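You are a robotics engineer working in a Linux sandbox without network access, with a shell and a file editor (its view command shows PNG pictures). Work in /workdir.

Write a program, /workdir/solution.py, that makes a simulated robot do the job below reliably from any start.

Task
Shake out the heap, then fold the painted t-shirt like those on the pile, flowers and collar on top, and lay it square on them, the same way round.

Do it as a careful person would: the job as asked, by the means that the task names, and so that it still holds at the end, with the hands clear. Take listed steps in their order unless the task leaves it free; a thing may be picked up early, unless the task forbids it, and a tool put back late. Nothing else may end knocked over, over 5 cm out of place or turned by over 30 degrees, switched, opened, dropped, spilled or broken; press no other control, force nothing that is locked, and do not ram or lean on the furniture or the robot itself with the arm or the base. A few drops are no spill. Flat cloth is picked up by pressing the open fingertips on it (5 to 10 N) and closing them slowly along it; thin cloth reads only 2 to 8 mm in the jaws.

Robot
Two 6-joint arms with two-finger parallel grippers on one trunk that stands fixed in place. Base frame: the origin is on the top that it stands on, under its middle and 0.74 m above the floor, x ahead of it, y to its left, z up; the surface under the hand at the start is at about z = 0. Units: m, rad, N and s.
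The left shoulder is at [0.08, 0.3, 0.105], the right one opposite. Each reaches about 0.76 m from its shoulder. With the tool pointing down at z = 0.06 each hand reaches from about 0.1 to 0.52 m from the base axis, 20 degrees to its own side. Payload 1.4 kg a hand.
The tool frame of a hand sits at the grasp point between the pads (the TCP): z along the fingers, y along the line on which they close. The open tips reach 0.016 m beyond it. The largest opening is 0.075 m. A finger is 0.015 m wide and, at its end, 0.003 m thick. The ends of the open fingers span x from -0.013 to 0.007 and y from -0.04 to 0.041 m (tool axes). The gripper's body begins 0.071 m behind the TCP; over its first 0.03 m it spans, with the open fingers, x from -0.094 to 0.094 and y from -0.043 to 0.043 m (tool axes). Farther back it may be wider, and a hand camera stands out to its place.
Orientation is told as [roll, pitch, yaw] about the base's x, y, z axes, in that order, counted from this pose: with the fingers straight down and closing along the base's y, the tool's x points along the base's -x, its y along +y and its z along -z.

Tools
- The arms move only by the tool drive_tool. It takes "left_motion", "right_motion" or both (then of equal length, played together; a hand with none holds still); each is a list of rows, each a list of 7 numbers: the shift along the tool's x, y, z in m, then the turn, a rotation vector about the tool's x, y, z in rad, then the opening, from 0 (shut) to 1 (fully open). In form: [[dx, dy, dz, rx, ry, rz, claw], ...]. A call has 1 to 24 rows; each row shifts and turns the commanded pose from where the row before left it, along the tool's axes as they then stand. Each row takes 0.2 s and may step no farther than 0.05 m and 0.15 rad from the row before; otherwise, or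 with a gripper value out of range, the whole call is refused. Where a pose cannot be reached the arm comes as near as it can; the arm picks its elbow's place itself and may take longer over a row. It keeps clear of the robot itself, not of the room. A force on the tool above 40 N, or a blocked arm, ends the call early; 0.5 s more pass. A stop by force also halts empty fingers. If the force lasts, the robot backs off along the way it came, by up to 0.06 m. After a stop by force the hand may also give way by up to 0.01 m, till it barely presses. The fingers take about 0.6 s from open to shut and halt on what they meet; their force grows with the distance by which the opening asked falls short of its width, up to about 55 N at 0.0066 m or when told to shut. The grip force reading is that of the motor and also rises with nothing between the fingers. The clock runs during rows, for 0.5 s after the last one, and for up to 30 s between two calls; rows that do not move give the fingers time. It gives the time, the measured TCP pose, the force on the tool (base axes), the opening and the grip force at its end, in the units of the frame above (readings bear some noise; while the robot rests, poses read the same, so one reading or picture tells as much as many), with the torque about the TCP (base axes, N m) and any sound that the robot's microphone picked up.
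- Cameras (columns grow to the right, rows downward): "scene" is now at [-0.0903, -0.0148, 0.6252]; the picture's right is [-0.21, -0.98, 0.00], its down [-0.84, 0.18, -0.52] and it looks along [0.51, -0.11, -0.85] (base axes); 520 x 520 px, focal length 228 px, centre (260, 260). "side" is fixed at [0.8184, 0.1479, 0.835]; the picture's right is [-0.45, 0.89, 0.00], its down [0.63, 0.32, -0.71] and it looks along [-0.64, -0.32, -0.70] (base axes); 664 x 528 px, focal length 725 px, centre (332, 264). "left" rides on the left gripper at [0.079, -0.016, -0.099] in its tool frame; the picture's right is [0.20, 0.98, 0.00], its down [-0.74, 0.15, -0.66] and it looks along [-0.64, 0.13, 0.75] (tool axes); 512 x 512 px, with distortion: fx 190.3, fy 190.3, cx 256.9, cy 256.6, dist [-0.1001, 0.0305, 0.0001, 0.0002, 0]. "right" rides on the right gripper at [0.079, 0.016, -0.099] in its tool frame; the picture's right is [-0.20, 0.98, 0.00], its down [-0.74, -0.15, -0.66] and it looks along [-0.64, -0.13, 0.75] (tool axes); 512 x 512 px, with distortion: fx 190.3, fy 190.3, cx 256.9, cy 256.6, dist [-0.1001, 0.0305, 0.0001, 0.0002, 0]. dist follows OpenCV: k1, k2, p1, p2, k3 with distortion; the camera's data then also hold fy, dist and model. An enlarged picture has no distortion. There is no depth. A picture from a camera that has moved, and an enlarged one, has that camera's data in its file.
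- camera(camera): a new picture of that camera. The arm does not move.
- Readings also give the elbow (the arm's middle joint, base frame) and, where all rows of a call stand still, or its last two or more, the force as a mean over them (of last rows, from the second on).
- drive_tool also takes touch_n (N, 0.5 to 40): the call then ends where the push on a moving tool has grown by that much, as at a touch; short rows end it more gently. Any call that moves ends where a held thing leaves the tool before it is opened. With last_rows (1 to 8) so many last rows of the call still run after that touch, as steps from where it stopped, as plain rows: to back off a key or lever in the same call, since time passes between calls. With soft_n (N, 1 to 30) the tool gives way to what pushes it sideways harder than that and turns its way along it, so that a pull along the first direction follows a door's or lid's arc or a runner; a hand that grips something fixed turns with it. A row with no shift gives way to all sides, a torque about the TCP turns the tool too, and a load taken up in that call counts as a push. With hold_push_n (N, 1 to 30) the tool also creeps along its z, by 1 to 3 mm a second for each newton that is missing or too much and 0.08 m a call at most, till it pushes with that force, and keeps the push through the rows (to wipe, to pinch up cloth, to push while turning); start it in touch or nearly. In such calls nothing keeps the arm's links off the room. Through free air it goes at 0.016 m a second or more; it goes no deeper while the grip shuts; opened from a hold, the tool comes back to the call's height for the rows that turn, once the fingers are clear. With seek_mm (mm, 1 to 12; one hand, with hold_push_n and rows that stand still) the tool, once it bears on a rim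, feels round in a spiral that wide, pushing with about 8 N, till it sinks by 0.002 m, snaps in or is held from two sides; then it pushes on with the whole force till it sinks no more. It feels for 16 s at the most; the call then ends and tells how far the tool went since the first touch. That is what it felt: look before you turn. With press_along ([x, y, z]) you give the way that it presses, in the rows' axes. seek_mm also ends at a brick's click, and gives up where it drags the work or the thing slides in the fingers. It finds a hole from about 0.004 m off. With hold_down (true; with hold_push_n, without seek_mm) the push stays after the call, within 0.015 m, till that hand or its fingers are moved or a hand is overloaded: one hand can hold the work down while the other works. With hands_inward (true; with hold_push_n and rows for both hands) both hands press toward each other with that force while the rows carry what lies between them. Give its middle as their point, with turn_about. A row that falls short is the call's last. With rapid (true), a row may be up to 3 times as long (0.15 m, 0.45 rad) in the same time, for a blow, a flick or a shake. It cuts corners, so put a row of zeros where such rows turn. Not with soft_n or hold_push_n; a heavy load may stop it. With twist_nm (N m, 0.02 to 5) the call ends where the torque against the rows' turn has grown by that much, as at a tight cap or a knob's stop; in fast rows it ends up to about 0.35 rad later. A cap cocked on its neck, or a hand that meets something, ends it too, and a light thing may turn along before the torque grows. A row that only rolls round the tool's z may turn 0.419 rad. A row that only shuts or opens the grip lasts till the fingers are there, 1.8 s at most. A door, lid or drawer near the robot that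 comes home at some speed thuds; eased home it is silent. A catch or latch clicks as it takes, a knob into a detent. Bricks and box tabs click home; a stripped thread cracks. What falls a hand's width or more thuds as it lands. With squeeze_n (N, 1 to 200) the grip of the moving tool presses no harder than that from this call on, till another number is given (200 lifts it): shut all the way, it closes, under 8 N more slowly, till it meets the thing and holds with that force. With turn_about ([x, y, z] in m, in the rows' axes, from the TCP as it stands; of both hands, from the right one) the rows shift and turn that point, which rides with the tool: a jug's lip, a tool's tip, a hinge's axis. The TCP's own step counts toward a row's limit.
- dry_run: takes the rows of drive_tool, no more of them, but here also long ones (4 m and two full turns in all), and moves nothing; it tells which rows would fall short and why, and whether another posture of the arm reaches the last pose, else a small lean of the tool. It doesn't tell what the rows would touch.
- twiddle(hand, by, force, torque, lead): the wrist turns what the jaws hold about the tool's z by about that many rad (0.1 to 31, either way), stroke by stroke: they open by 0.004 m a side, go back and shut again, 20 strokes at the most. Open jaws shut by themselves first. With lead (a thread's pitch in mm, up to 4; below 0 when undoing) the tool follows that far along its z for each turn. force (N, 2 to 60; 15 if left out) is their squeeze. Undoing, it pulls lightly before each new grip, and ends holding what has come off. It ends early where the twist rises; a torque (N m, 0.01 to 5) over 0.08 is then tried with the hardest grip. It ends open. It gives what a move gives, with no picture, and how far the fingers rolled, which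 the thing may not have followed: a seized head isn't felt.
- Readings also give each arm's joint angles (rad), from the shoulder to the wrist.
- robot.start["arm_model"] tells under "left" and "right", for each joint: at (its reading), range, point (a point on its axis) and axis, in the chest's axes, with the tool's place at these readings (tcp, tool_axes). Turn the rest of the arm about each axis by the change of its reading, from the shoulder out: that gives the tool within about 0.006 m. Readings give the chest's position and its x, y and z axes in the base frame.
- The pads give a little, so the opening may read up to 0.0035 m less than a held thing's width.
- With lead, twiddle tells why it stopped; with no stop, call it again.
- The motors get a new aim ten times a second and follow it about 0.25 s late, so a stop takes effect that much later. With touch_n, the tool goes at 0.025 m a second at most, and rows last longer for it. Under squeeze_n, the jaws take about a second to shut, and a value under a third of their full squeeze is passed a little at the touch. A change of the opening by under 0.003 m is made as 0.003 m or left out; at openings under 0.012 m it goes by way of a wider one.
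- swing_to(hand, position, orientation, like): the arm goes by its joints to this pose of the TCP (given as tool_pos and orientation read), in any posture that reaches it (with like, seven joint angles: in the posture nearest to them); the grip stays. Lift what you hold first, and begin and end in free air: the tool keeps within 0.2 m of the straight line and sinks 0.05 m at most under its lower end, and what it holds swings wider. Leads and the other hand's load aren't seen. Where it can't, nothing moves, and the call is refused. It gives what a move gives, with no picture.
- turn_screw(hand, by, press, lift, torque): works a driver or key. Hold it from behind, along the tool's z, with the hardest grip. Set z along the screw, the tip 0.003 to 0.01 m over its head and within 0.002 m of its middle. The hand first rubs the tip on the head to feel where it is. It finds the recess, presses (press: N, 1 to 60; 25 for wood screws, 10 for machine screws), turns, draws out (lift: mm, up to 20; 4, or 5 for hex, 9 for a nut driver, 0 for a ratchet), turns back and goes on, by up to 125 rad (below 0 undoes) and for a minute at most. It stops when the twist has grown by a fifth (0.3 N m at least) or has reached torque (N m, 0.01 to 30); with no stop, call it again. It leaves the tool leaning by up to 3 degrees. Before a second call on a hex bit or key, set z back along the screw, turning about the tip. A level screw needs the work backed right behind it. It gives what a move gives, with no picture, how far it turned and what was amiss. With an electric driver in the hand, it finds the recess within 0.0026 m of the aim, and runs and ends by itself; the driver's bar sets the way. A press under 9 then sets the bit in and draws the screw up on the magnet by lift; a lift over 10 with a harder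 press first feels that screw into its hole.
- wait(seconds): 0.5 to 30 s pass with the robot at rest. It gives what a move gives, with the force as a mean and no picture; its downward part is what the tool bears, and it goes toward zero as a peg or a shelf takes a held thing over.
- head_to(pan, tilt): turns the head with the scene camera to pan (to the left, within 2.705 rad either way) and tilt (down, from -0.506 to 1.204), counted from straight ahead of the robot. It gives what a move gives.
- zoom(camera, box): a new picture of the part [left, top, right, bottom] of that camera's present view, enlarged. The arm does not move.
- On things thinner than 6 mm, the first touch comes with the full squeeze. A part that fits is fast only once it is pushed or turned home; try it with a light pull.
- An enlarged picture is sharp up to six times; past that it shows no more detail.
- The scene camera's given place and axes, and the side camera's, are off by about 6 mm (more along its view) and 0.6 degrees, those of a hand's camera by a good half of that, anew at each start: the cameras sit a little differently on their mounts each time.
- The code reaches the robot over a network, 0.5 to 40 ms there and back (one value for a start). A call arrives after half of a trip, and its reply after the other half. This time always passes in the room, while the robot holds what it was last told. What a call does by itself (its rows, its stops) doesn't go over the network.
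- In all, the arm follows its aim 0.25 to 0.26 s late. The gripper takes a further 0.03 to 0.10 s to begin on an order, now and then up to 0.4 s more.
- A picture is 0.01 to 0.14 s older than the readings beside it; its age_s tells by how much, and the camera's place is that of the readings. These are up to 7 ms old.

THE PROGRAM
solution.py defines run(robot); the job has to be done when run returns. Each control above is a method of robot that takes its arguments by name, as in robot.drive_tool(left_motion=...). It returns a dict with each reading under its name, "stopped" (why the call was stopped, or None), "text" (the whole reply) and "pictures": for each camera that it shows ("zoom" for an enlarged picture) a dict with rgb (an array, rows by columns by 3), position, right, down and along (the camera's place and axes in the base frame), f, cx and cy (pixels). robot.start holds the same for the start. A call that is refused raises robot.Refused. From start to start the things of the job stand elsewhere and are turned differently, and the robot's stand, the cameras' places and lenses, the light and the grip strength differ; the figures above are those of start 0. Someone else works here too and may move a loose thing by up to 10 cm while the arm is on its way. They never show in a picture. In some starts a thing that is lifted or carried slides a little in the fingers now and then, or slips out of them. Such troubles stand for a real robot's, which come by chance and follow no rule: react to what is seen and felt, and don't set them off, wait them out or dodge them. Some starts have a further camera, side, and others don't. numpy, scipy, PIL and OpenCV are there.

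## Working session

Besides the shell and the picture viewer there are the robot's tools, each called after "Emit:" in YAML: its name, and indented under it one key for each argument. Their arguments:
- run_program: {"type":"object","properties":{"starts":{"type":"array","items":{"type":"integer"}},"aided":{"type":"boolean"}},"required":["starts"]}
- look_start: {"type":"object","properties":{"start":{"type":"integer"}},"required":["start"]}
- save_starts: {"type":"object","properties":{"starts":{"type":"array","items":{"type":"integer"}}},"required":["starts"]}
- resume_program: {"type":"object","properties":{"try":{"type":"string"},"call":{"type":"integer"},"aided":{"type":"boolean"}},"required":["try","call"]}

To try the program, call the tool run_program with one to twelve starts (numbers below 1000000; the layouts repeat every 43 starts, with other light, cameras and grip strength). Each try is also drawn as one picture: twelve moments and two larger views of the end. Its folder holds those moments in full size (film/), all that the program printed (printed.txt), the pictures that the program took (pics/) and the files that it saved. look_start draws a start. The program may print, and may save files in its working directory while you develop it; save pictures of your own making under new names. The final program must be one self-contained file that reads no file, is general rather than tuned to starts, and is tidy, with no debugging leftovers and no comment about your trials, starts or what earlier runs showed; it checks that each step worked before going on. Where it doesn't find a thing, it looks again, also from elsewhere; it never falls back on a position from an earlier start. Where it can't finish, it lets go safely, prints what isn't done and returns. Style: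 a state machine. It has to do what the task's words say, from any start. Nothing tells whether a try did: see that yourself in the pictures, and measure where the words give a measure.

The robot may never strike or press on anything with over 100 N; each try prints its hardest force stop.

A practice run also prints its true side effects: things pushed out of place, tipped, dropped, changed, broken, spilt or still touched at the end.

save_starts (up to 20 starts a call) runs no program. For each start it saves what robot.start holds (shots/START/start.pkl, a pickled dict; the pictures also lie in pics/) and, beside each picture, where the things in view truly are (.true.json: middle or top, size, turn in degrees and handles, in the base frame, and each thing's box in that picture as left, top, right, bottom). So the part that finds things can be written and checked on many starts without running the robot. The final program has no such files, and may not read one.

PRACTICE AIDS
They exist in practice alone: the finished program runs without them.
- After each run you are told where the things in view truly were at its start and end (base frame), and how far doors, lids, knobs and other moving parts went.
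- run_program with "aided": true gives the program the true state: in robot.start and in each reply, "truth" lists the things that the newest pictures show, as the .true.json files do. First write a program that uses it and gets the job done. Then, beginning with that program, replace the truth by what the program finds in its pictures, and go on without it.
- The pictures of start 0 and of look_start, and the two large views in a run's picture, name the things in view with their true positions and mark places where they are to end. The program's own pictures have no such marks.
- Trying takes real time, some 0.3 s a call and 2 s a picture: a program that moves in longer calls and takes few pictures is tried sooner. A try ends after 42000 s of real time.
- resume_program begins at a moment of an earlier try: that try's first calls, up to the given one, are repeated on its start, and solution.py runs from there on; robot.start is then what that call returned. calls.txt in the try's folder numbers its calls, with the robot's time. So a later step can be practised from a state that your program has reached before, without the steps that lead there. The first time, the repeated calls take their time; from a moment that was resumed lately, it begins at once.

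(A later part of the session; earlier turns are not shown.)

```bash
cd /workdir/dev; cat p2.py
```

```text
# ------------------------------------------------------------------ vision

class Grid:
    """A view from straight above: rows run against x, columns against y."""

    def __init__(self, x_range, y_range, step):
        self.step = step
        self.corner = np.array([x_range[1], y_range[1]])
        rows, cols = np.mgrid[:round((x_range[1] - x_range[0]) / step), :round((y_range[1] - y_range[0]) / step)]
        self.xy = self.corner - step * np.stack([rows, cols], -1)
        self.shape = rows.shape

    def cell(self, xy):
        return (self.corner - np.asarray(xy)[..., :2]) / self.step

    def sample(self, image, xy):
        cell = np.moveaxis(self.cell(xy), -1, 0)
        flat = ndimage.map_coordinates(image.astype(np.float32, copy=False), cell.reshape(2, -1), order=1, mode="nearest")
        return flat.reshape(cell.shape[1:])

    def fill(self, polygon):
        mask = np.zeros(self.shape, np.uint8)
        cv2.fillPoly(mask, [np.round(self.cell(polygon)[:, ::-1] * 16).astype(np.int32)], 1, shift=4)
        return mask > 0

    def depth(self, mask):
        """Signed distance to the mask's rim, positive inside."""
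        inner, outer = (cv2.distanceTransform(m.astype(np.uint8), cv2.DIST_L2, 5) for m in (mask, ~mask))
        return np.where(mask, inner - 0.5, 0.5 - outer).clip(-1e3, 1e3) * np.float32(self.step)

    def outline(self, mask):
        """The largest outer contour, counterclockwise from above."""
        contours = cv2.findContours(mask.astype(np.uint8), cv2.RETR_EXTERNAL, cv2.CHAIN_APPROX_NONE)[0]
        return self.corner - self.step * max(contours, key=cv2.contourArea)[:, 0, ::-1]

    def area(self, mask):
        return mask.sum() * self.step ** 2


def project(picture, points, error=np.zeros(6)):
    """Pixels of points; error is the turn and shift of the camera on its mount."""
    d = (points - picture["position"] - error[3:]) @ Rotation.from_rotvec(error[:3]).as_matrix()
    depth = np.maximum(d @ picture["along"], 1e-3)
    return np.stack([d @ picture["right"] / depth * picture["f"] + picture["cx"],
                     d @ picture["down"] / depth * picture["f"] + picture["cy"]], -1)


def top_view(picture, grid, z=0.0, error=np.zeros(6)):
    """The picture laid on a level plane, and where on that plane it shows anything."""
    pixels = project(picture, np.dstack([grid.xy, np.full(grid.shape, z)]), error).astype(np.float32)
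    height, width = picture["rgb"].shape[:2]
    seen = ((pixels > 0) & (pixels < [width - 1, height - 1])).all(-1)
    return cv2.remap(picture["rgb"], pixels, None, cv2.INTER_LINEAR, borderMode=cv2.BORDER_REPLICATE), seen


def hues(rgb, blur=1.0):
    """Blueness and greenness, which shade does not change."""
    red, green, blue = np.moveaxis(np.log(cv2.GaussianBlur(rgb.astype(np.float32), (0, 0), blur) + 8), -1, 0)
    return blue - red, green - (blue + red) / 2


def blobs(mask, least):
    """The connected parts of at least so many cells, the largest first."""
    count, labels, stats, _ = cv2.connectedComponentsWithStats(mask.astype(np.uint8))
    order = 1 + np.argsort(-stats[1:, cv2.CC_STAT_AREA])
    return [labels == i for i in order if stats[i, cv2.CC_STAT_AREA] >= least]


def morph(mask, operation, radius):
    kernel = cv2.getStructuringElement(cv2.MORPH_ELLIPSE, (2 * radius + 1, 2 * radius + 1))
    return cv2.morphologyEx(mask.astype(np.uint8), operation, kernel) > 0


def find_table(picture):
    """The room around the table, and the blueness of the table top in this light."""
    grid = Grid((-0.6, 1.2), (-1.0, 1.0), 0.006)
    rgb, seen = top_view(picture, grid)
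    blue, green = hues(rgb, 1.5)
    x, y = np.moveaxis(grid.xy, -1, 0)
    near = seen & (np.abs(x - 0.08) < 0.1) & (np.abs(y) < 0.18) & (blue < np.median(blue[seen]) + 0.15)
    near &= rgb[..., 1] > 0.7 * np.median(rgb[..., 1][near])
    table_blue = np.median(blue[near])
    blue, green = blue - table_blue, green - np.median(green[near])
    lit = seen & (rgb[..., 1] > 0.6 * np.median(rgb[..., 1][near])) & (blue < 0.12)
    votes = np.where((blue > -0.09) & (green > -0.028), 1.0, -1.0)[lit][::3]
    points = grid.xy[lit][::3]

    def rectangle(angle):
        normals = np.array([heading(angle + k * np.pi / 2) for k in range(4)])
        spans, offsets, steps = points @ normals.T, np.full(4, 0.3), np.arange(0, 1.2, 0.005)
        for k in list(range(4)) * 2:
            within = (np.delete(spans - offsets, k, 1) < 0).all(1)
            gain = np.cumsum(np.histogram(spans[within, k], steps, weights=votes[within])[0])
            offsets[k] = steps[1 + np.argmax(gain)]
        return votes[(spans < offsets).all(1)].sum(), angle, normals, offsets

    rough = max(map(rectangle, np.radians(np.arange(0, 90, 5))), key=lambda r: r[0])[1]
    normals, offsets = max(map(rectangle, rough + np.radians(np.arange(-3, 3.1, 0.5))), key=lambda r: r[0])[2:]
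    beyond = grid.xy @ normals.T - offsets
    walled = np.zeros(4, bool)
    for k in range(4):
        strip = (beyond[..., k] > 0.02) & (beyond[..., k] < 0.1) & (np.delete(beyond, k, -1) < 0).all(-1)
        floor = (blue[strip & seen] < -0.1).sum()
        shown = (strip & seen).sum()
        walled[k] = floor <= 0.15 * shown and (shown > 0.1 * strip.sum() or normals[k, 0] > -0.3)
    return Room(normals, offsets, walled), table_blue


def find_fingertip(picture, tip, pointing):
    """The pixel where the shut fingers end, as a sharp dark wedge near the given point; None if unclear."""
    expected = project(picture, tip)
    way = unit(expected - project(picture, tip - 0.05 * pointing))
    millimetre = np.array([way, across(way)]) * 0.001 * picture["f"] / norm(tip - picture["position"])
    pixels = expected + np.moveaxis(np.mgrid[-50:50:0.5, -50:50:0.5], 0, -1) @ millimetre
    light = np.log(cv2.GaussianBlur(picture["rgb"].max(2).astype(np.float32), (0, 0), 1.5) + 8)
    light = cv2.remap(light, pixels.astype(np.float32), None, cv2.INTER_LINEAR, borderMode=cv2.BORDER_REPLICATE)

    def beside(ahead, aside):
        return light[44 + 2 * ahead:156 + 2 * ahead, 44 + 2 * aside:156 + 2 * aside]

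    inside = np.max([beside(-1, 0), beside(-3, -1), beside(-3, 1), beside(-6, 0), beside(-12, 0), beside(-20, 0)], 0)
    ahead = np.min([beside(2, 0), beside(2, -4), beside(2, 4), beside(6, 0)], 0)
    flanks = np.min([beside(-2, -10), beside(-2, 10), beside(-7, -14), beside(-7, 14)], 0)
    contrast = np.minimum(ahead, flanks + 0.1) - inside
    if contrast.max() < 0.22:
        return None
    row, col = 44 + np.array(np.unravel_index(contrast.argmax(), contrast.shape))
    slope = np.gradient(light[row - 8:row - 3].mean(0))
    edges = col - 24 + np.argmin(slope[col - 24:col]), col + np.argmax(slope[col:col + 24])
    return pixels[row, sum(edges) // 2] if 8 < edges[1] - edges[0] < 30 else None


class Eye:
    """The scene camera, which looks at the table through enlarged pictures."""
    GRID = Grid((-0.16, 0.86), (-0.62, 0.62), 0.002)

    def __init__(self, robot):
        self.robot = robot
        self.error = np.zeros(6)
        self.face(0.0, 0.98)
        self.room, self.table_blue = find_table(self.whole)

    def face(self, pan, tilt):
        self.robot.head_to(pan=pan, tilt=tilt)
        self.whole = self.robot.camera(camera="scene")["pictures"]["scene"]

    def close_up(self, points):
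        """An enlarged picture that holds all the points."""
        pixels = project(self.whole, np.asarray(points), self.error)
        size = np.array(self.whole["rgb"].shape[1::-1])
        half = np.minimum(np.ptp(pixels, axis=0).max() / 2 + 2, size / 2)
        middle = np.clip((pixels.min(0) + pixels.max(0)) / 2, half, size - half)
        box = [float(v) for v in (*(middle - half), *(middle + half))]
        return self.robot.zoom(camera="scene", box=box)["pictures"]["zoom"]

    def uncovered(self, points, balls, radii):
        """By what angle points stand clear of the balls in the picture."""
        rays, rims = points - self.whole["position"], balls - self.whole["position"]
        cosines = (rays / norm(rays)[..., None]) @ (rims / norm(rims)[:, None]).T
        return (np.arccos(cosines.clip(-1, 1)) - radii / norm(rims)).min(-1)

    def view(self, middle=(0.33, 0.0), radius=0.5):
        ring = [at(np.asarray(middle) + radius * heading(a), 0) for a in np.arange(12) * np.pi / 6]
        return View(self, self.close_up(ring))

    def sees_flowers(self, points):
        """Whether there is yellow paint about the points."""
        picture = self.close_up(points)
        columns, rows = project(picture, points, self.error).T
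        blue, green = (ndimage.map_coordinates(hue, [rows, columns], order=1) for hue in hues(picture["rgb"]))
        blue -= self.table_blue
        return np.mean((blue < -0.25) & (green > 0.08)) > 0.01 and np.mean(blue > 0.47) > 0.5

    def onto_table(self, points):
        """Where raised points seem to lie on the table."""
        camera = self.whole["position"] + self.error[3:]
        return (camera + (points - camera) * camera[2] / (camera[2] - points[..., 2:]))[..., :2]

    def at_height(self, xy, z):
        """Where things at a height are that seem to lie on the table at xy."""
        camera = self.whole["position"] + self.error[3:]
        return camera[:2] + (xy - camera[:2]) * (1 - z / camera[2])


class View:
    """One picture laid on the table, split into cloth and painted flowers."""

    def __init__(self, eye, picture):
        self.grid, self.picture = eye.GRID, picture
        self.rgb, self.seen = top_view(picture, self.grid, 0.0, eye.error)
        blue, green = hues(self.rgb, 0.7)
        blue -= eye.table_blue
        cloth = morph(self.seen & (blue > 0.47), cv2.MORPH_OPEN, 1)
        self.yellow = self.seen & (blue < -0.25) & (green > 0.08) & morph(cloth, cv2.MORPH_DILATE, 6)
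        self.cloth = ndimage.binary_fill_holes(morph(cloth | self.yellow, cv2.MORPH_CLOSE, 2))


class Pile:
    """The folded shirts: a box whose own y axis points to the collar."""
    HEIGHT = 0.042

    def __init__(self, eye, view):
        self.eye = eye
        fits = []
        for part in blobs(view.cloth, 5000):
            flowers = eye.at_height(view.grid.xy[part & view.yellow], self.HEIGHT)
            if len(flowers) > 100:
                fits.append((*self.fit(view.grid, part), flowers))
        if not fits or min(fit[0] for fit in fits) > 0.007:
            raise Setback("the pile is not to be seen")
        _, (x, y, angle, width, length), flowers = min(fits, key=lambda fit: fit[0])
        if width > length:
            angle, width, length = angle + np.pi / 2, length, width
        self.middle, self.size = np.array([x, y]), np.array([width, length]) + 0.012
        self.angle = angle + np.pi * ((flowers.mean(0) - self.middle) @ across(heading(angle)) > 0)
        self.flowers = (flowers[::len(flowers) // 80] - self.middle) @ self.axes

    @property
    def axes(self):
        return turn(2, self.angle)[:2, :2]

    def shadow(self, x, y, angle, width, length, heights=(0.022, 0.032)):
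        """Where the box's eight corners seem to lie on the table."""
        corners = np.array([[1, 1], [-1, 1], [-1, -1], [1, -1]]) * [width / 2, length / 2] @ turn(2, angle)[:2, :2].T + [x, y]
        return np.vstack([self.eye.onto_table(at(corners, z)) for z in heights])

    def fit(self, grid, part):
        rim = grid.outline(part)[::3]
        (x, y), (width, length), degrees = cv2.minAreaRect(self.eye.at_height(rim, self.HEIGHT / 2).astype(np.float32))

        def misfit(box):
            ways = np.array([heading(box[2] + k * np.pi / 2) for k in range(4)])
            return (rim @ ways.T - (self.shadow(*box) @ ways.T).max(0)).max(1)

        box = least_squares(misfit, [x, y, np.radians(degrees), width, length], loss="cauchy", f_scale=0.002, max_nfev=25).x
        return np.abs(misfit(box)).mean(), box

    def follow(self, view):
        """Find the pile again by its flowers, in case it has been moved; gives the share of them that shows."""
        yellow = cv2.GaussianBlur(view.yellow.astype(np.float32), (0, 0), 1.0)

        def shown(poses):
            flowers = poses[:, None, :2] + spun(self.flowers, poses[:, 2:])
            return view.grid.sample(yellow, self.eye.onto_table(at(flowers, self.HEIGHT))).mean(1)

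        pose = np.r_[self.middle, self.angle]
        searches = [np.mgrid[-0.009:0.01:0.0015, -0.009:0.01:0.0015, -0.1:0.11:0.025]]
        if shown(pose[None])[0] < 0.55:
            searches.insert(0, np.mgrid[-0.128:0.13:0.008, -0.128:0.13:0.008, -0.6:0.61:0.15])
        for steps in searches:
            poses = pose + steps.reshape(3, -1).T
            shares = shown(poses)
            pose = poses[shares.argmax()]
        if shares.max() > 0.6:
            self.middle, self.angle = pose[:2], pose[2]
        return shares.max()

    def mask(self, grid):
        points = self.shadow(*self.middle, self.angle, *(self.size + 0.014), (0.0, 0.036))
        return grid.fill(cv2.convexHull(points.astype(np.float32))[:, 0])

    def distance(self, xy):
        """How far points lie from the pile; below zero on it."""
        return (np.abs((np.asarray(xy)[..., :2] - self.middle) @ self.axes) - self.size / 2).max(-1)


class Lie:
    """How the shirt lies: its flat pattern, placed on the table and folded over along one line at most.

    The pattern's x runs across the shirt and its y from the hem up to the collar.
    """
    SPOTS = {"nape": (0.0, -0.015), "neck": (0.054, 0.0), "shoulder": (0.145, -0.032), "cuff": (0.25, -0.1),
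             "undercuff": (0.2, -0.185), "armpit": (0.16, -0.165), "hem": (0.16, -0.43)}
    INWARD = {"shoulder": (-0.44, -0.9), "cuff": (-0.96, -0.27), "hem": (-0.71, 0.71)}
    OUTLINE = np.array([*SPOTS.values(), *[(-x, y) for x, y in SPOTS.values()][:0:-1]])
    GRID = Grid((-0.5, 0.5), (-0.7, 0.3), 0.004)
    DEPTH = GRID.depth(GRID.fill(OUTLINE)) - 0.002
    RIM = GRID.outline(DEPTH > 0)[::6]

    def __init__(self, grid, mask, corners):
        rim = grid.outline(mask)
        self.rim = rim[np.linspace(0, len(rim) - 1, 90).astype(int)]
        self.grid, self.depth = grid, grid.depth(mask)
        hull = cv2.approxPolyDP(cv2.convexHull(rim.astype(np.float32)), 0.008, True)[:, 0]
        edges = np.roll(hull, -1, 0) - hull
        lines = [(bearing(-across(e)), (rim @ unit(-across(e))).max() - 0.004) for e in edges[np.argsort(-norm(edges))[:4]]]
        guesses = []
        for point, inward, _ in corners[:6]:
            for i in (3, 4, 6, -3, -4, -6):
                before, tip, after = self.OUTLINE[[i - 1, i, i + 1]]
                angle = bearing(inward) - bearing(unit(before - tip) + unit(after - tip))
                guesses += [(*(point - spun(tip, angle)), angle, *line) for line in [(0.0, 2.0), *lines]]
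        fits = np.array(guesses or [(*rim[0], 0.0, 0.0, 2.0)])
        for count in (len(fits), len(fits), 60, 60, 20, 20, 20, 8, 8, 8, 8, 8):
            gaps = self.gaps(fits[:count, None] + 0.003 * np.eye(6, 5, -1))
            slopes = (gaps[:, 1:] - gaps[:, :1]) / 0.003
            weighted = slopes / (1 + (gaps[:, :1] / (0.03 if count > 20 else 0.008)) ** 2)
            fits = fits[:count] - np.linalg.solve(weighted @ slopes.swapaxes(1, 2) + np.diag([0.3, 0.3, 0.02, 0.02, 0.3]),
                                                  weighted @ gaps[:, 0, :, None])[..., 0]
            misfits = np.abs(self.gaps(fits)).clip(0, 0.04).mean(-1)
            fits = fits[np.argsort(misfits)]
        self.fit, self.misfit = fits[0], misfits.min()

    @staticmethod
    def beyond(fit, xy):
        """How far points of the table lie beyond the fold, and their mirror images."""
        normal = heading(fit[..., 3:4])
        over = (xy * normal).sum(-1) - fit[..., 4:5]
        return over, xy - 2 * over[..., None] * normal

    @classmethod
    def placed(cls, fit, points):
        """Where points of the pattern lie on the table."""
        xy = spun(points, fit[..., 2:3]) + fit[..., None, :2]
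        over, mirrored = cls.beyond(fit, xy)
        return np.where(over[..., None] > 0, mirrored, xy)

    @classmethod
    def within(cls, fit, xy):
        """How deep points of the table lie in the unfolded pattern."""
        return cls.GRID.sample(cls.DEPTH, spun(xy - fit[..., None, :2], -fit[..., 2:3]))

    def gaps(self, fit):
        """How far the seen outline is from the model's, and the model's rim outside the seen cloth."""
        over, mirrored = self.beyond(fit, self.rim)
        inside = np.minimum(np.maximum(self.within(fit, self.rim), self.within(fit, mirrored)), -over)
        return np.concatenate([inside, self.grid.sample(self.depth, self.placed(fit, self.RIM)).clip(None, 0)], -1)

    def unfolded(self, point):
        return spun(point, self.fit[2]) + self.fit[:2]

    def turned_over(self, point):
        return self.beyond(self.fit, self.unfolded(point)[None])[0][0] > 0

    def lies_free(self, point):
        """Whether a point of the pattern has no other layer over or under it."""
        over, mirrored = self.beyond(self.fit, self.unfolded(point)[None])
        return abs(over[0]) < 0.05 or self.within(self.fit, mirrored)[0] < -0.012

    def side_fold(self):
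        """The side (1 or -1) that is folded over about as far as on the pile, or None."""
        normal = heading(self.fit[3] - self.fit[2])
        offset = self.fit[4] - heading(self.fit[3]) @ self.fit[:2]
        if abs(normal[0]) < 0.9:
            return None
        places = (offset - normal[1] * np.array([0.0, -0.43])) / normal[0]
        return np.sign(places[0]) if np.abs(np.abs(places) - 0.092).max() < 0.03 else None
```

```bash
cd /workdir/dev; cat p3.py
```

```text
# ------------------------------------------------------------------ motion

def leg(step=0.048, rows=1, curved=False, **goals):
    """A stretch of way, straight or curved round the arm's foot.

    Each hand's goal is (point, axes, jaw), with None for no change.
    """
    return step, rows, curved, goals


class Arms:
    """Both arms, commanded by where their fingertips are to be."""

    def __init__(self, robot, eye):
        self.robot, self.room, self.reach = robot, eye.room, Reach(eye.room)
        self.reply = robot.start
        self.error = {hand: np.zeros(9) for hand in HANDS}
        self.sent = {hand: self.reading(hand) for hand in HANDS}
        self.wish = {hand: self.sent[hand][1] for hand in HANDS}
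        self.jaw = {hand: OPENING for hand in HANDS}
        self.rests = {}

    def find_rest(self, hand, eye, cloth):
        """A pose in which the arm hides the least of the table, and none of these points, from the scene camera."""
        swing, radius, z = np.mgrid[-1.3:0.65:0.1, 0.22:0.58:0.04, 0.1:0.17:0.06].reshape(3, -1)
        points = at(BASE[hand] + radius[:, None] * heading(-SIDE[hand] * swing), z)
        axes = tool_axes(hand, points, np.outer(2 * z + 3 * (radius - 0.38).clip(0), [1, 0, 0]))
        balls = forward(hand, inverse(hand, points, axes))[2]
        table = at(np.mgrid[0.1:0.72:0.04, -0.4:0.45:0.04].reshape(2, -1).T, 0)
        table = table[self.room.inside(table) > 0]
        hidden = [(eye.uncovered(table, each, BALLS) < 0.02).mean() + 2 * (eye.uncovered(cloth, each, BALLS) < 0.04).mean() for each in balls]
        costs = (hidden + 10 * self.room.fault(hand, points, axes) + 2 * (0.035 - self.room.clearance(balls)).clip(0)
                 + 0.03 * norm(points - self.sent[hand][0]))
        self.rests[hand] = points[costs.argmin()], axes[costs.argmin()]

    def reading(self, hand):
        roll, pitch, yaw = self.reply[hand + "_orientation"]
        axes = turn(2, yaw) @ turn(1, pitch) @ turn(0, roll) @ DOWN
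        return np.array(self.reply[hand + "_tool_pos"]) + axes @ TIP, axes

    @staticmethod
    def corrected(hand, pose, error):
        """The true pose behind a reading, given offsets of the joints and a shift."""
        tip, axes, _ = forward(hand, inverse(hand, *pose) + error[:6])
        return tip + error[6:], axes

    def uncorrected(self, hand, point, axes):
        error = self.error[hand]
        return forward(hand, inverse(hand, point - error[6:], axes) - error[:6])[:2]

    def pose(self, hand):
        return self.corrected(hand, self.reading(hand), self.error[hand])

    def aim(self, hand):
        return self.corrected(hand, self.sent[hand], self.error[hand])

    def balls(self, hand):
        return forward(hand, inverse(hand, *self.pose(hand)))[2]

    def width(self, hand):
        return self.reply[hand + "_grip_width"]

    def trace(self, legs):
        """Each hand's way in small steps of point, attitude and jaw; its last wish for axes; where the legs end."""
        ways = {}
        for hand in HANDS:
            point, axes = self.aim(hand)
            ways[hand] = [np.r_[point, attitude(hand, point, axes), self.jaw[hand]]]
        wishes, marks = dict(self.wish), [0]
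        for _, _, curved, goals in legs:
            ends = {hand: way[-1].copy() for hand, way in ways.items()}
            for hand, (point, wish, jaw) in goals.items():
                end = ends[hand]
                end[:3], end[6] = end[:3] if point is None else point, end[6] if jaw is None else jaw
                if point is not None or wish is not None:
                    wishes[hand] = wishes[hand] if wish is None else wish
                    angles = attitude(hand, end[:3], wishes[hand])
                    if wish is None:
                        angles[2] = end[5] + wrap(angles[2] - end[5])
                    end[3:6] = self.room.lean(hand, end[:3], angles)[0]
            count = 1 + int(max(max(norm((ends[hand] - way[-1])[:3]) / 0.02, norm((ends[hand] - way[-1])[3:6]) / 0.12)
                                for hand, way in ways.items()))
            for hand, way in ways.items():
                steps = np.linspace(way[-1], ends[hand], count + 1)
                if curved:
                    outward = steps[[0, -1], :2] - BASE[hand]
                    swing, radius = np.linspace(*np.c_[bearing(outward), norm(outward)], count + 1).T
                    steps[:, :2] = BASE[hand] + radius[:, None] * heading(swing)
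                way.extend(steps[1:])
            marks.append(marks[-1] + count)
        return {hand: np.array(way) for hand, way in ways.items()}, wishes, marks

    def plan(self, legs, unchecked=0):
        """The poses of each moving hand row by row, the last wishes for axes, and the worst fault on the way."""
        ways, wishes, marks = self.trace(legs)
        moving = [hand for hand in HANDS if any(hand in each[-1] for each in legs)]
        for hand in moving:
            ways[hand][:, 3:6] = self.room.lean_along(hand, ways[hand][:, :3], ways[hand][:, 3:6])
        poses = {hand: (way[:, :3], tool_axes(hand, way[:, :3], way[:, 3:6])) for hand, way in ways.items()}
        faults = [self.room.fault(hand, *poses[hand]) for hand in moving] + [crowding(poses["left"], poses["right"])]
        shifts = np.max([norm(np.diff(points, axis=0)) for points, _ in poses.values()], 0)
        turns = np.max([Rotation.from_matrix(axes[:-1].swapaxes(1, 2) @ axes[1:]).magnitude() for _, axes in poses.values()], 0)
        grace = (1.3 - np.r_[0, np.cumsum(shifts)] / 0.2).clip(0, 1)
        fault = max((each - each[0] * grace)[marks[unchecked]:].max() for each in faults)
        stations = []
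        for (step, count, _, _), first, last in zip(legs, marks, marks[1:]):
            times = np.maximum(np.maximum(shifts / step, turns / (0.3 if step > 0.05 else 0.14))[first:last], 1e-6)
            times = np.r_[0, np.cumsum(times)]
            count = max(count, int(np.ceil(times[-1] - 0.03)))
            stations += list(np.interp(np.linspace(0, times[-1], count + 1)[1:], times, np.arange(first, last + 1)))
        rows = {hand: np.array([np.interp(stations, np.arange(len(column)), column) for column in ways[hand].T]).T for hand in moving}
        return ({hand: [(row[:3], tool_axes(hand, row[:3], row[3:6]), row[6]) for row in rows[hand]] for hand in moving},
                wishes, fault)

    def rows(self, ways, most_shift, most_turn):
        """Relative rows for drive_tool; a step that is too long is cut up."""
        rows = {hand: [] for hand in ways}
        last = {hand: (self.sent[hand][0] - self.sent[hand][1] @ TIP, self.sent[hand][1]) for hand in ways}
        for poses in zip(*ways.values()):
            goals = {hand: (point - axes @ TIP, axes, jaw) for hand, (point, axes, jaw) in zip(ways, poses)}
            parts = int(max(max(norm(goals[hand][0] - last[hand][0]) / most_shift,
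                                norm(rotvec(last[hand][1], goals[hand][1])) / most_turn) for hand in ways)) + 1
            for hand, (point, axes, jaw) in goals.items():
                shift, spin = (point - last[hand][0]) / parts, rotvec(last[hand][1], axes) / parts
                frame = last[hand][1]
                for _ in range(parts):
                    rows[hand].append([float(v) for v in (*(frame.T @ shift), *spin, np.clip(jaw / OPENING, 0, 1))])
                    frame = frame @ Rotation.from_rotvec(spin).as_matrix()
                last[hand] = point, axes
        return rows

    def move(self, *legs, **options):
        self.move_best([legs], **options)

    def move_best(self, routes, **options):
        """Play the first clear one of the routes, else the best if it is nearly clear."""
        plans = []
        for legs in routes:
            plans.append((*self.plan(legs), any(each[0] > 0.05 for each in legs)))
            if plans[-1][2] < 0.004:
                break
        ways, wishes, fault, rapid = min(plans, key=lambda plan: plan[2])
        if fault > 0.014:
            raise Setback("the arms have no clear way")
        ways = {hand: [(*self.uncorrected(hand, point, axes), jaw) for point, axes, jaw in way]
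                for hand, way in ways.items()}
        rows = self.rows(ways, *((0.149, 0.449) if rapid else (0.0499, 0.149)))
        self.wish = wishes
        if rapid:
            options["rapid"] = True
        for first in range(0, max(map(len, rows.values())), 24):
            part = {hand + "_motion": rows[hand][first:first + 24] for hand in rows}
            self.reply = self.robot.drive_tool(**part, **options)
            short = [hand for hand in ways if hand + " hand out of reach" in self.reply["text"]]
            if self.reply["stopped"] or (short and first + 24 < len(rows[short[0]])):
                for hand in ways:
                    self.sent[hand], self.jaw[hand] = self.reading(hand), part[hand + "_motion"][-1][6] * OPENING
                raise Setback(self.reply["stopped"] or "a hand fell short")
        for hand, way in ways.items():
            self.sent[hand], self.jaw[hand] = self.reading(hand) if short else way[-1][:2], way[-1][2]
        if any(norm(self.sent[hand][0] - way[-1][0]) > 0.05 for hand, way in ways.items()):
            raise Setback("a hand fell short")

    @staticmethod
    def sink(hand, pose, force):
        """How far below the table the fingertips must be sent for the soft joints to press with a force."""
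        q = inverse(hand, *pose)[..., None, :]
        levers = (forward(hand, q + 0.01 * np.eye(6))[0][..., 2] - forward(hand, q)[0][..., 2]) / 0.01
        return 0.004 + force * levers ** 2 @ (1 / np.array([80.0, 80.0, 80.0, 10.0, 10.0, 10.0]))

    def pinch_options(self, hand, point, closing, slack):
        """Axes with both fingertips level and closing near a direction, and their costs."""
        swerve, flip, tilt = (a.ravel() for a in np.meshgrid(
            np.radians(np.arange(-90, 90, 10)), [0, np.pi], np.radians(np.arange(-54, 55, 6))))
        axes = turn(2, bearing(closing) - np.pi / 2 + swerve + flip) @ turn(1, tilt) @ DOWN
        pressed = point - self.sink(hand, (point, axes), 8.0)[:, None] * UP
        faults = self.room.fault(hand, pressed, axes) + self.room.fault(hand, point + 0.04 * UP, axes)
        roll = attitude(hand, point, axes)[:, 2]
        return axes, 1000 * faults + 0.1 * (swerve / slack) ** 2 + 2 * tilt ** 2 + 0.1 * roll ** 2 + 100 * (np.abs(roll) > 1.85)

    def travel(self, **goals):
        """Go through free air to goals, coming from above where there is room for that."""
        def arch(hands, height):
            heres = {hand: self.aim(hand)[0] for hand in hands}
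            lifts = {hand: (at(here, height), None, None) for hand, here in heres.items() if here[2] < height - 0.02}
            overs = {hand: (at(goals[hand][0], max(height, goals[hand][0][2])), *goals[hand][1:]) for hand in hands}
            downs = {hand: goals[hand] for hand in hands if goals[hand][0][2] < height}
            return [each for each in (leg(0.07, **lifts), leg(0.08, curved=True, **overs), leg(0.03, **downs)) if each[-1]]

        def detour(hand):
            points = self.reach.route(hand, self.aim(hand)[0], goals[hand][0])
            return [*[leg(0.06, **{hand: (point, tool_axes(hand, point, np.zeros(3)), goals[hand][2])}) for point in points],
                    leg(0.03, **{hand: goals[hand]})]

        def routes():
            yield arch(goals, 0.09)
            yield arch(goals, 0.06)
            if len(goals) == 2:
                yield from (arch([first], 0.09) + arch([OTHER[first]], 0.09) for first in HANDS)
            detours = [detour(hand) for hand in goals]
            yield from (sum(detours[::order], []) for order in (1, -1))

        self.move_best(routes())

    def park(self, *hands):
        """Take hands out of the scene camera's view of the table."""
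        goals = {hand: (*self.rests[hand], None) for hand in hands or HANDS if norm(self.aim(hand)[0] - self.rests[hand][0]) > 0.04}
        if goals:
            self.travel(**goals)


def calibrate(arms, eye):
    """Show the fingertips over free spots of the table, touch them, and fit the arms' and the camera's errors."""
    grid, room = eye.GRID, eye.room
    sights, touches = [], []
    for hand in HANDS:
        options = []
        for xy in np.mgrid[0.16:0.6:0.035, -0.3:0.31:0.035].reshape(2, -1).T:
            point = at(xy, 0.04)
            angles, fault = room.lean(hand, point, np.zeros(3))
            if fault > 0 or abs(angles[0]) > 0.5 or room.inside(xy) < 0.05:
                continue
            axes = tool_axes(hand, point, angles + np.outer([-0.9, -0.45, 0, 0.45, 0.9], UP))
            poses = {hand: (point, axes), OTHER[hand]: arms.aim(OTHER[hand])}
            faults = room.fault(hand, point, axes) + room.fault(hand, at(xy, 0), axes) + crowding(poses["left"], poses["right"])
            radii = BALLS + 0.035 * (np.arange(14) == 10) + 0.015 * (np.arange(14) == 12)
            margins = [min(eye.uncovered(point, np.delete(balls, [11, 13], 0), np.delete(radii, [11, 13])),
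                           eye.uncovered(point, arms.balls(OTHER[hand]), BALLS))
                       for balls in forward(hand, inverse(hand, point, axes))[2]] - 100 * faults
            if margins.max() > 0.02:
                options.append((point, axes[margins.argmax()]))
        tried, wanted = [], len(sights) + 6
        while len(sights) < wanted and len(tried) < 9:
            free = -grid.depth(eye.view().cloth)
            options = [(point, axes) for point, axes in options if grid.sample(free, point) > 0.05]
            if not options:
                break
            apart = [min([norm(point - t) for t in tried], default=-norm(point - [0.3, 0, 0])) for point, _ in options]
            point, axes = options.pop(int(np.argmax(apart)))
            tried.append(point)
            try:
                arms.travel(**{hand: (point, axes, 0.0)})
                pose = arms.reading(hand)
                picture = eye.close_up([pose[0] + 0.07 * at(heading(k * np.pi / 2), 0) for k in range(4)])
                pixel = find_fingertip(picture, pose[0], pose[1][:, 2])
                if pixel is not None:
                    sights.append((hand, pose, picture, pixel))
                arms.move(leg(0.008, **{hand: (at(point, -0.004 - arms.sink(hand, pose, 4.0)), None, None)}))
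                touches.append((hand, arms.reading(hand)))
            except Setback:
                continue
        arms.park(hand)
    fit_errors(arms, eye, sights, touches)
    return sights, touches


def fit_errors(arms, eye, sights, touches):
    spread = np.array([0.01] * 3 + [0.006] * 3 + ([0.015, 0.015, 0.02, 0.04, 0.04, 0.03] + [0.003] * 3) * 2)

    def misfit(x):
        errors = dict(zip(HANDS, x[6:].reshape(2, 9)))
        gaps = [Arms.corrected(hand, pose, errors[hand])[0][2] for hand, pose in touches]
        for hand, pose, picture, pixel in sights:
            point, _ = Arms.corrected(hand, pose, errors[hand])
            gaps += list((project(picture, point, x[:6]) - pixel) * norm(point - picture["position"]) / picture["f"])
        return np.array(gaps) / 0.002

    def soft(x):
        gaps = misfit(x * spread)
        return np.r_[gaps / (1 + (gaps / 2.5) ** 2) ** 0.35, x]

    x = least_squares(soft, np.zeros(24), max_nfev=12).x * spread
    eye.error = x[:6]
    arms.error = dict(zip(HANDS, x[6:].reshape(2, 9)))
    return misfit(x) * 2
```

```bash
cd /workdir/dev; cat p4.py
```

```text
# ---------------------------------------------------------- handling cloth

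class Sight:
    """The shirt in one view: its cells, the tips of its outline, and whether it shows flowers."""

    def __init__(self, view, mask):
        self.view, self.grid, self.mask = view, view.grid, mask
        self.middle = self.grid.xy[mask].mean(0)
        self.flowers = self.grid.xy[mask & view.yellow]
        self.rim = self.grid.outline(mask)
        disc = np.mgrid[-1:1.01:0.2, -1:1.01:0.2].reshape(2, -1).T
        disc = disc[norm(disc) < 1.01] * 0.04
        covered = self.grid.sample(mask, self.rim[:, None] + disc)
        share = ndimage.uniform_filter1d(covered.mean(1), 5, mode="wrap")
        peaks = np.flatnonzero((share == ndimage.minimum_filter1d(share, 25, mode="wrap")) & (share < 0.43))
        self.corners = []
        for i in peaks[np.argsort(share[peaks])]:
            if all(norm(self.rim[i] - corner[0]) > 0.015 for corner in self.corners):
                self.corners.append((self.rim[i], unit(covered[i] @ disc), share[i]))


class Site:
    """A place and direction on the table at which a move, told in its own frame, is made."""

    def __init__(self, origin, angle):
        self.origin, self.angle = origin, np.asarray(angle)

    def __call__(self, points):
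        points = np.asarray(points, float)
        if self.angle.ndim:
            points = points[..., None, :]
        return at(self.origin + spun(points[..., :2], self.angle), points[..., 2])

    def ways(self, ways):
        return {hand: self(way) for hand, way in ways.items()}


class Bench:
    """The robot at its table: what it sees, and the moves that it makes with cloth."""

    def __init__(self, robot):
        self.eye = Eye(robot)
        self.room, self.grid = self.eye.room, self.eye.GRID
        self.arms = Arms(robot, self.eye)
        self.reach = self.arms.reach
        self.pile = None
        self.holding = set()

    def look(self):
        view = self.eye.view()
        self.pile.follow(view)
        table = self.room.inside(self.grid.xy) > -0.15
        parts = blobs(morph(view.cloth & table & ~self.pile.mask(self.grid), cv2.MORPH_OPEN, 2), 1500)
        if not parts:
            raise Setback("the shirt is not to be seen")
        return Sight(view, parts[0])

    def grips(self, spots, slack=0.6, like=None):
        """For each hand's (point, way of closing) the pose to pinch in, and what these cost together."""
        options = {hand: (self.arms.aim(hand)[0], self.arms.aim(hand)[1][None], np.zeros(1)) for hand in HANDS}
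        for hand, (point, closing) in spots.items():
            axes, costs = self.arms.pinch_options(hand, point, closing, slack)
            costs += 100 * (self.room.inside(point) < 0.02) + 100 * (self.pile.distance(point) < 0.025)
            if like:
                costs += 100 * (axes[..., 1] @ like[hand][1][:, 1] < 0)
            best = np.argsort(costs)[:70]
            options[hand] = point, axes[best], costs[best]
        left, right = options["left"], options["right"]
        costs = left[2][:, None] + right[2] + 800 * crowding((left[0], left[1][:, None]), (right[0], right[1][None]))
        best = dict(zip(HANDS, np.unravel_index(costs.argmin(), costs.shape)))
        return {hand: (options[hand][0], options[hand][1][best[hand]]) for hand in spots}, costs.min()

    def grips_for_two(self, spots, slack=0.6):
        return min((self.grips(dict(zip(HANDS, order)), slack) for order in (spots, spots[::-1])), key=lambda each: each[1])

    def pinch(self, grips, opening=0.04, force=7.0, above=0.045):
        """Press the open fingertips on the cloth, close them slowly along it and lift a little."""
        arms = self.arms

        def each(height):
            return {hand: (point + lag[hand] + height * UP, None, None) for hand, (point, _) in grips.items()}

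        def pressed(share, jaw=None):
            return {hand: (point + lag[hand] - share * arms.sink(hand, (point, axes), force) * UP, None, jaw)
                    for hand, (point, axes) in grips.items()}

        arms.travel(**{hand: (point + above * UP, axes, opening) for hand, (point, axes) in grips.items()})
        lag = {hand: at(point - arms.pose(hand)[0], 0) for hand, (point, _) in grips.items()}
        self.holding |= set(grips)
        arms.move(leg(0.02, **each(0.006)), leg(rows=3, **pressed(0.9)))
        try:
            arms.move(leg(rows=7, **pressed(1.15, 0.0)), leg(rows=2, **pressed(1.0)))
        except Setback:
            arms.move(leg(rows=3, **pressed(1.0, 0.0)))
        arms.move(leg(0.02, **each(0.025)))
        self.check_hold()

    def check_hold(self):
        if any(self.arms.width(hand) < 0.001 for hand in self.holding):
            raise Setback("a hand holds no cloth")

    def release(self, *hands, rise=0.06):
        arms = self.arms
        opening = leg(rows=3, **{hand: (arms.aim(hand)[0] + 0.003 * UP, None, 0.04) for hand in hands})
        arms.move_best([opening, leg(0.03, **{hand: (arms.aim(hand)[0] + share * rise * UP, None, None) for hand in hands})]
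                       for share in (1, 0.5, 0))
        self.holding -= set(hands)

    def unfit(self, xy):
        """How bad a place on the table is for cloth to lie."""
        xy = xy[..., :2]
        feet = np.minimum(np.minimum(norm(xy - BASE["left"]), norm(xy - BASE["right"])), norm(xy)) - 0.06
        walls = self.room.from_walls(xy)
        room = np.array([self.pile.distance(xy) - 0.01, feet, self.room.inside(xy), walls - 0.03, xy[..., 0] - 0.04])
        return (30 * (-room).clip(0) + 2 * (0.04 - room).clip(0, 0.04)).sum(0)

    def sites(self, ways, cloth, angles, later):
        """Sites at which the hands can follow their ways, the cloth finds room and later points are in reach."""
        x, y, angle = (a.ravel() for a in np.meshgrid(np.arange(0.12, 0.56, 0.015), np.arange(-0.33, 0.34, 0.015), angles))
        origin, costs = np.c_[x, y], 0.5 * np.hypot(x - 0.3, y)

        def reaching(site, points):
            return sum(np.min([self.reach.cost(hand, site(each)) for hand in HANDS if key != OTHER[hand]], 0).max(0)
                       for key, each in points.items())

        def crowded(site):
            points = {hand: site(ways[hand]) if hand in ways else self.arms.aim(hand)[0] for hand in HANDS}
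            return 50 * crowding(*[(point, self.holding_axes(hand, point)) for hand, point in points.items()]).max(0)

        for term, keep in ((lambda site: reaching(site, {hand: way[[0, -1]] for hand, way in ways.items()}), 12000),
                           (lambda site: reaching(site, ways) + reaching(site, later) + self.unfit(site(cloth)).sum(0), 500),
                           (crowded, 500)):
            costs = costs + term(Site(origin, angle))
            best = np.argsort(costs)[:keep]
            origin, angle, costs = origin[best], angle[best], costs[best]
        penalties = np.zeros(len(costs))
        for _ in range(10):
            best = (costs + penalties).argmin()
            yield Site(origin[best], angle[best]), costs[best]
            penalties += 0.5 * (norm(origin - origin[best]) + 0.2 * np.abs(angle - angle[best]) < 0.035)

    def site(self, ways, cloth, angles, later, trouble=lambda site: 0):
        """The best of the sites whose ways the arms can really take, and its cost."""
        tried = []
        for site, cost in self.sites(ways, np.array(cloth), np.radians(angles), later):
            extra = 200 * self.arms.plan(self.along(site.ways(ways)), 1)[2] + trouble(site)
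            tried.append((site, cost + extra))
            if extra < 0.3:
                break
        return min(tried, key=lambda each: each[1])

    @staticmethod
    def holding_axes(hand, point):
        """Axes for hanging cloth, the fingers pointing the more outward the higher and farther they are."""
        tilt = np.minimum(2.4 * point[..., 2] + 3 * (norm(point[..., :2] - BASE[hand]) - 0.48).clip(0), 1.3)
        return tool_axes(hand, point, tilt[..., None] * [1, 0, 0])

    def along(self, ways, step=0.06):
        """Legs that take held cloth through each hand's points."""
        return [leg(step, **{hand: (point, self.holding_axes(hand, point), None) for hand, point in zip(ways, points)})
                for points in zip(*ways.values())]

    def hoist(self, ways):
        """Lift held cloth to the first points of the ways, straight or else by going up them backward."""
        heres = {hand: self.arms.aim(hand)[0] for hand in ways}
        last = len(next(iter(ways.values()))) - 1
        routes = []
        for join in dict.fromkeys((last // 2, 1, 0, last)):
            for rise in (0.12, 0.04):
                first = {hand: (at(here + 0.15 * (ways[hand][join] - here), here[2] + rise), None, None) for hand, here in heres.items()}
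                routes.append([leg(0.07, **first), *self.along({hand: way[join::-1] for hand, way in ways.items()}, 0.07)])
        self.arms.move_best(routes)
        self.check_hold()

    def shake(self, ways, times=2):
        """Jerk the hanging cloth to and fro at the first points of the ways."""
        rest = leg(**{hand: (None, None, None) for hand in ways})
        jerks = [{hand: [way[0] + size * unit((way[1] - way[0]) * [1, 1, drop]), way[0]] for hand, way in ways.items()}
                 for size, drop in ((0.1, 0.2), (0.07, 0.5), (0.05, 1.0))]
        self.arms.move_best([*self.along(jerk, 0.14), rest] * times for jerk in jerks)
        self.check_hold()

    def draw(self, ways, step=0.06):
        """Lay hanging cloth down by drawing it along the table."""
        self.arms.move(*self.along({hand: way[1:] for hand, way in ways.items()}, step))
        self.check_hold()

    def stretch(self):
        """Draw the hands apart, low over the table, till the cloth between them is taut; gives its length."""
        def ways(span):
            return {hand: np.array([[0.0, SIDE[hand] * span / 2, z] for z in (0.15, 0.12)]) for hand in HANDS}

        def apart():
            return norm(self.arms.pose("left")[0] - self.arms.pose("right")[0])

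        site, _ = self.site(ways(0.5), [(x, y, 0) for x in (-0.08, 0.08) for y in (-0.2, 0, 0.2)], np.arange(-60, 61, 10), {})
        span = float(np.clip(apart() + 0.04, 0.3, 0.5))
        self.hoist(site.ways(ways(span)))
        while span - apart() < 0.018 and span < 0.5:
            span = min(span + 0.06, 0.5)
            self.draw({hand: way[::-1] for hand, way in site.ways(ways(span)).items()})
        return span - 2 * max(span - apart() - 0.012, 0)

    def fold(self, grips, ends, arch):
        """Pinch, carry the pinched points over in an arch to their end poses, and let go."""
        legs = []
        for angle in np.radians([40, 70, 100, 130, 155, 180]):
            share, goals = (1 - np.cos(angle)) / 2, {}
            for hand, (start, _) in grips.items():
                end = ends[hand][0]
                point = start + share * (end - start) + (0.02 + arch * np.sin(angle) * norm(end - start) / 2) * UP
                angles = (1 - share) * attitude(hand, *grips[hand]) + share * attitude(hand, *ends[hand])
                goals[hand] = point, tool_axes(hand, point, angles), None
            legs.append(leg(0.04, **goals))
        self.pinch(grips)
        self.arms.move(*legs)
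        self.check_hold()
        self.release(*grips)

    def put_down(self):
        """Lower whatever the hands hold toward the middle of the table and let it go."""
        arms = self.arms
        heres = {hand: arms.aim(hand)[0] for hand in self.holding}
        try:
            if any(here[2] > 0.12 and arms.width(hand) > 0.001 for hand, here in heres.items()):
                spots = {hand: np.array([0.28, 0.12 * SIDE[hand] * (len(heres) - 1), 0.1]) for hand in heres}
                arms.move_best([self.along({hand: [at(here + share * (spots[hand] - here), 0.1), spots[hand]]
                                            for hand, here in heres.items()}) for share in (0.9, 0.5, 0.0)])
        finally:
            if heres:
                self.release(*heres, rise=0.04)
```

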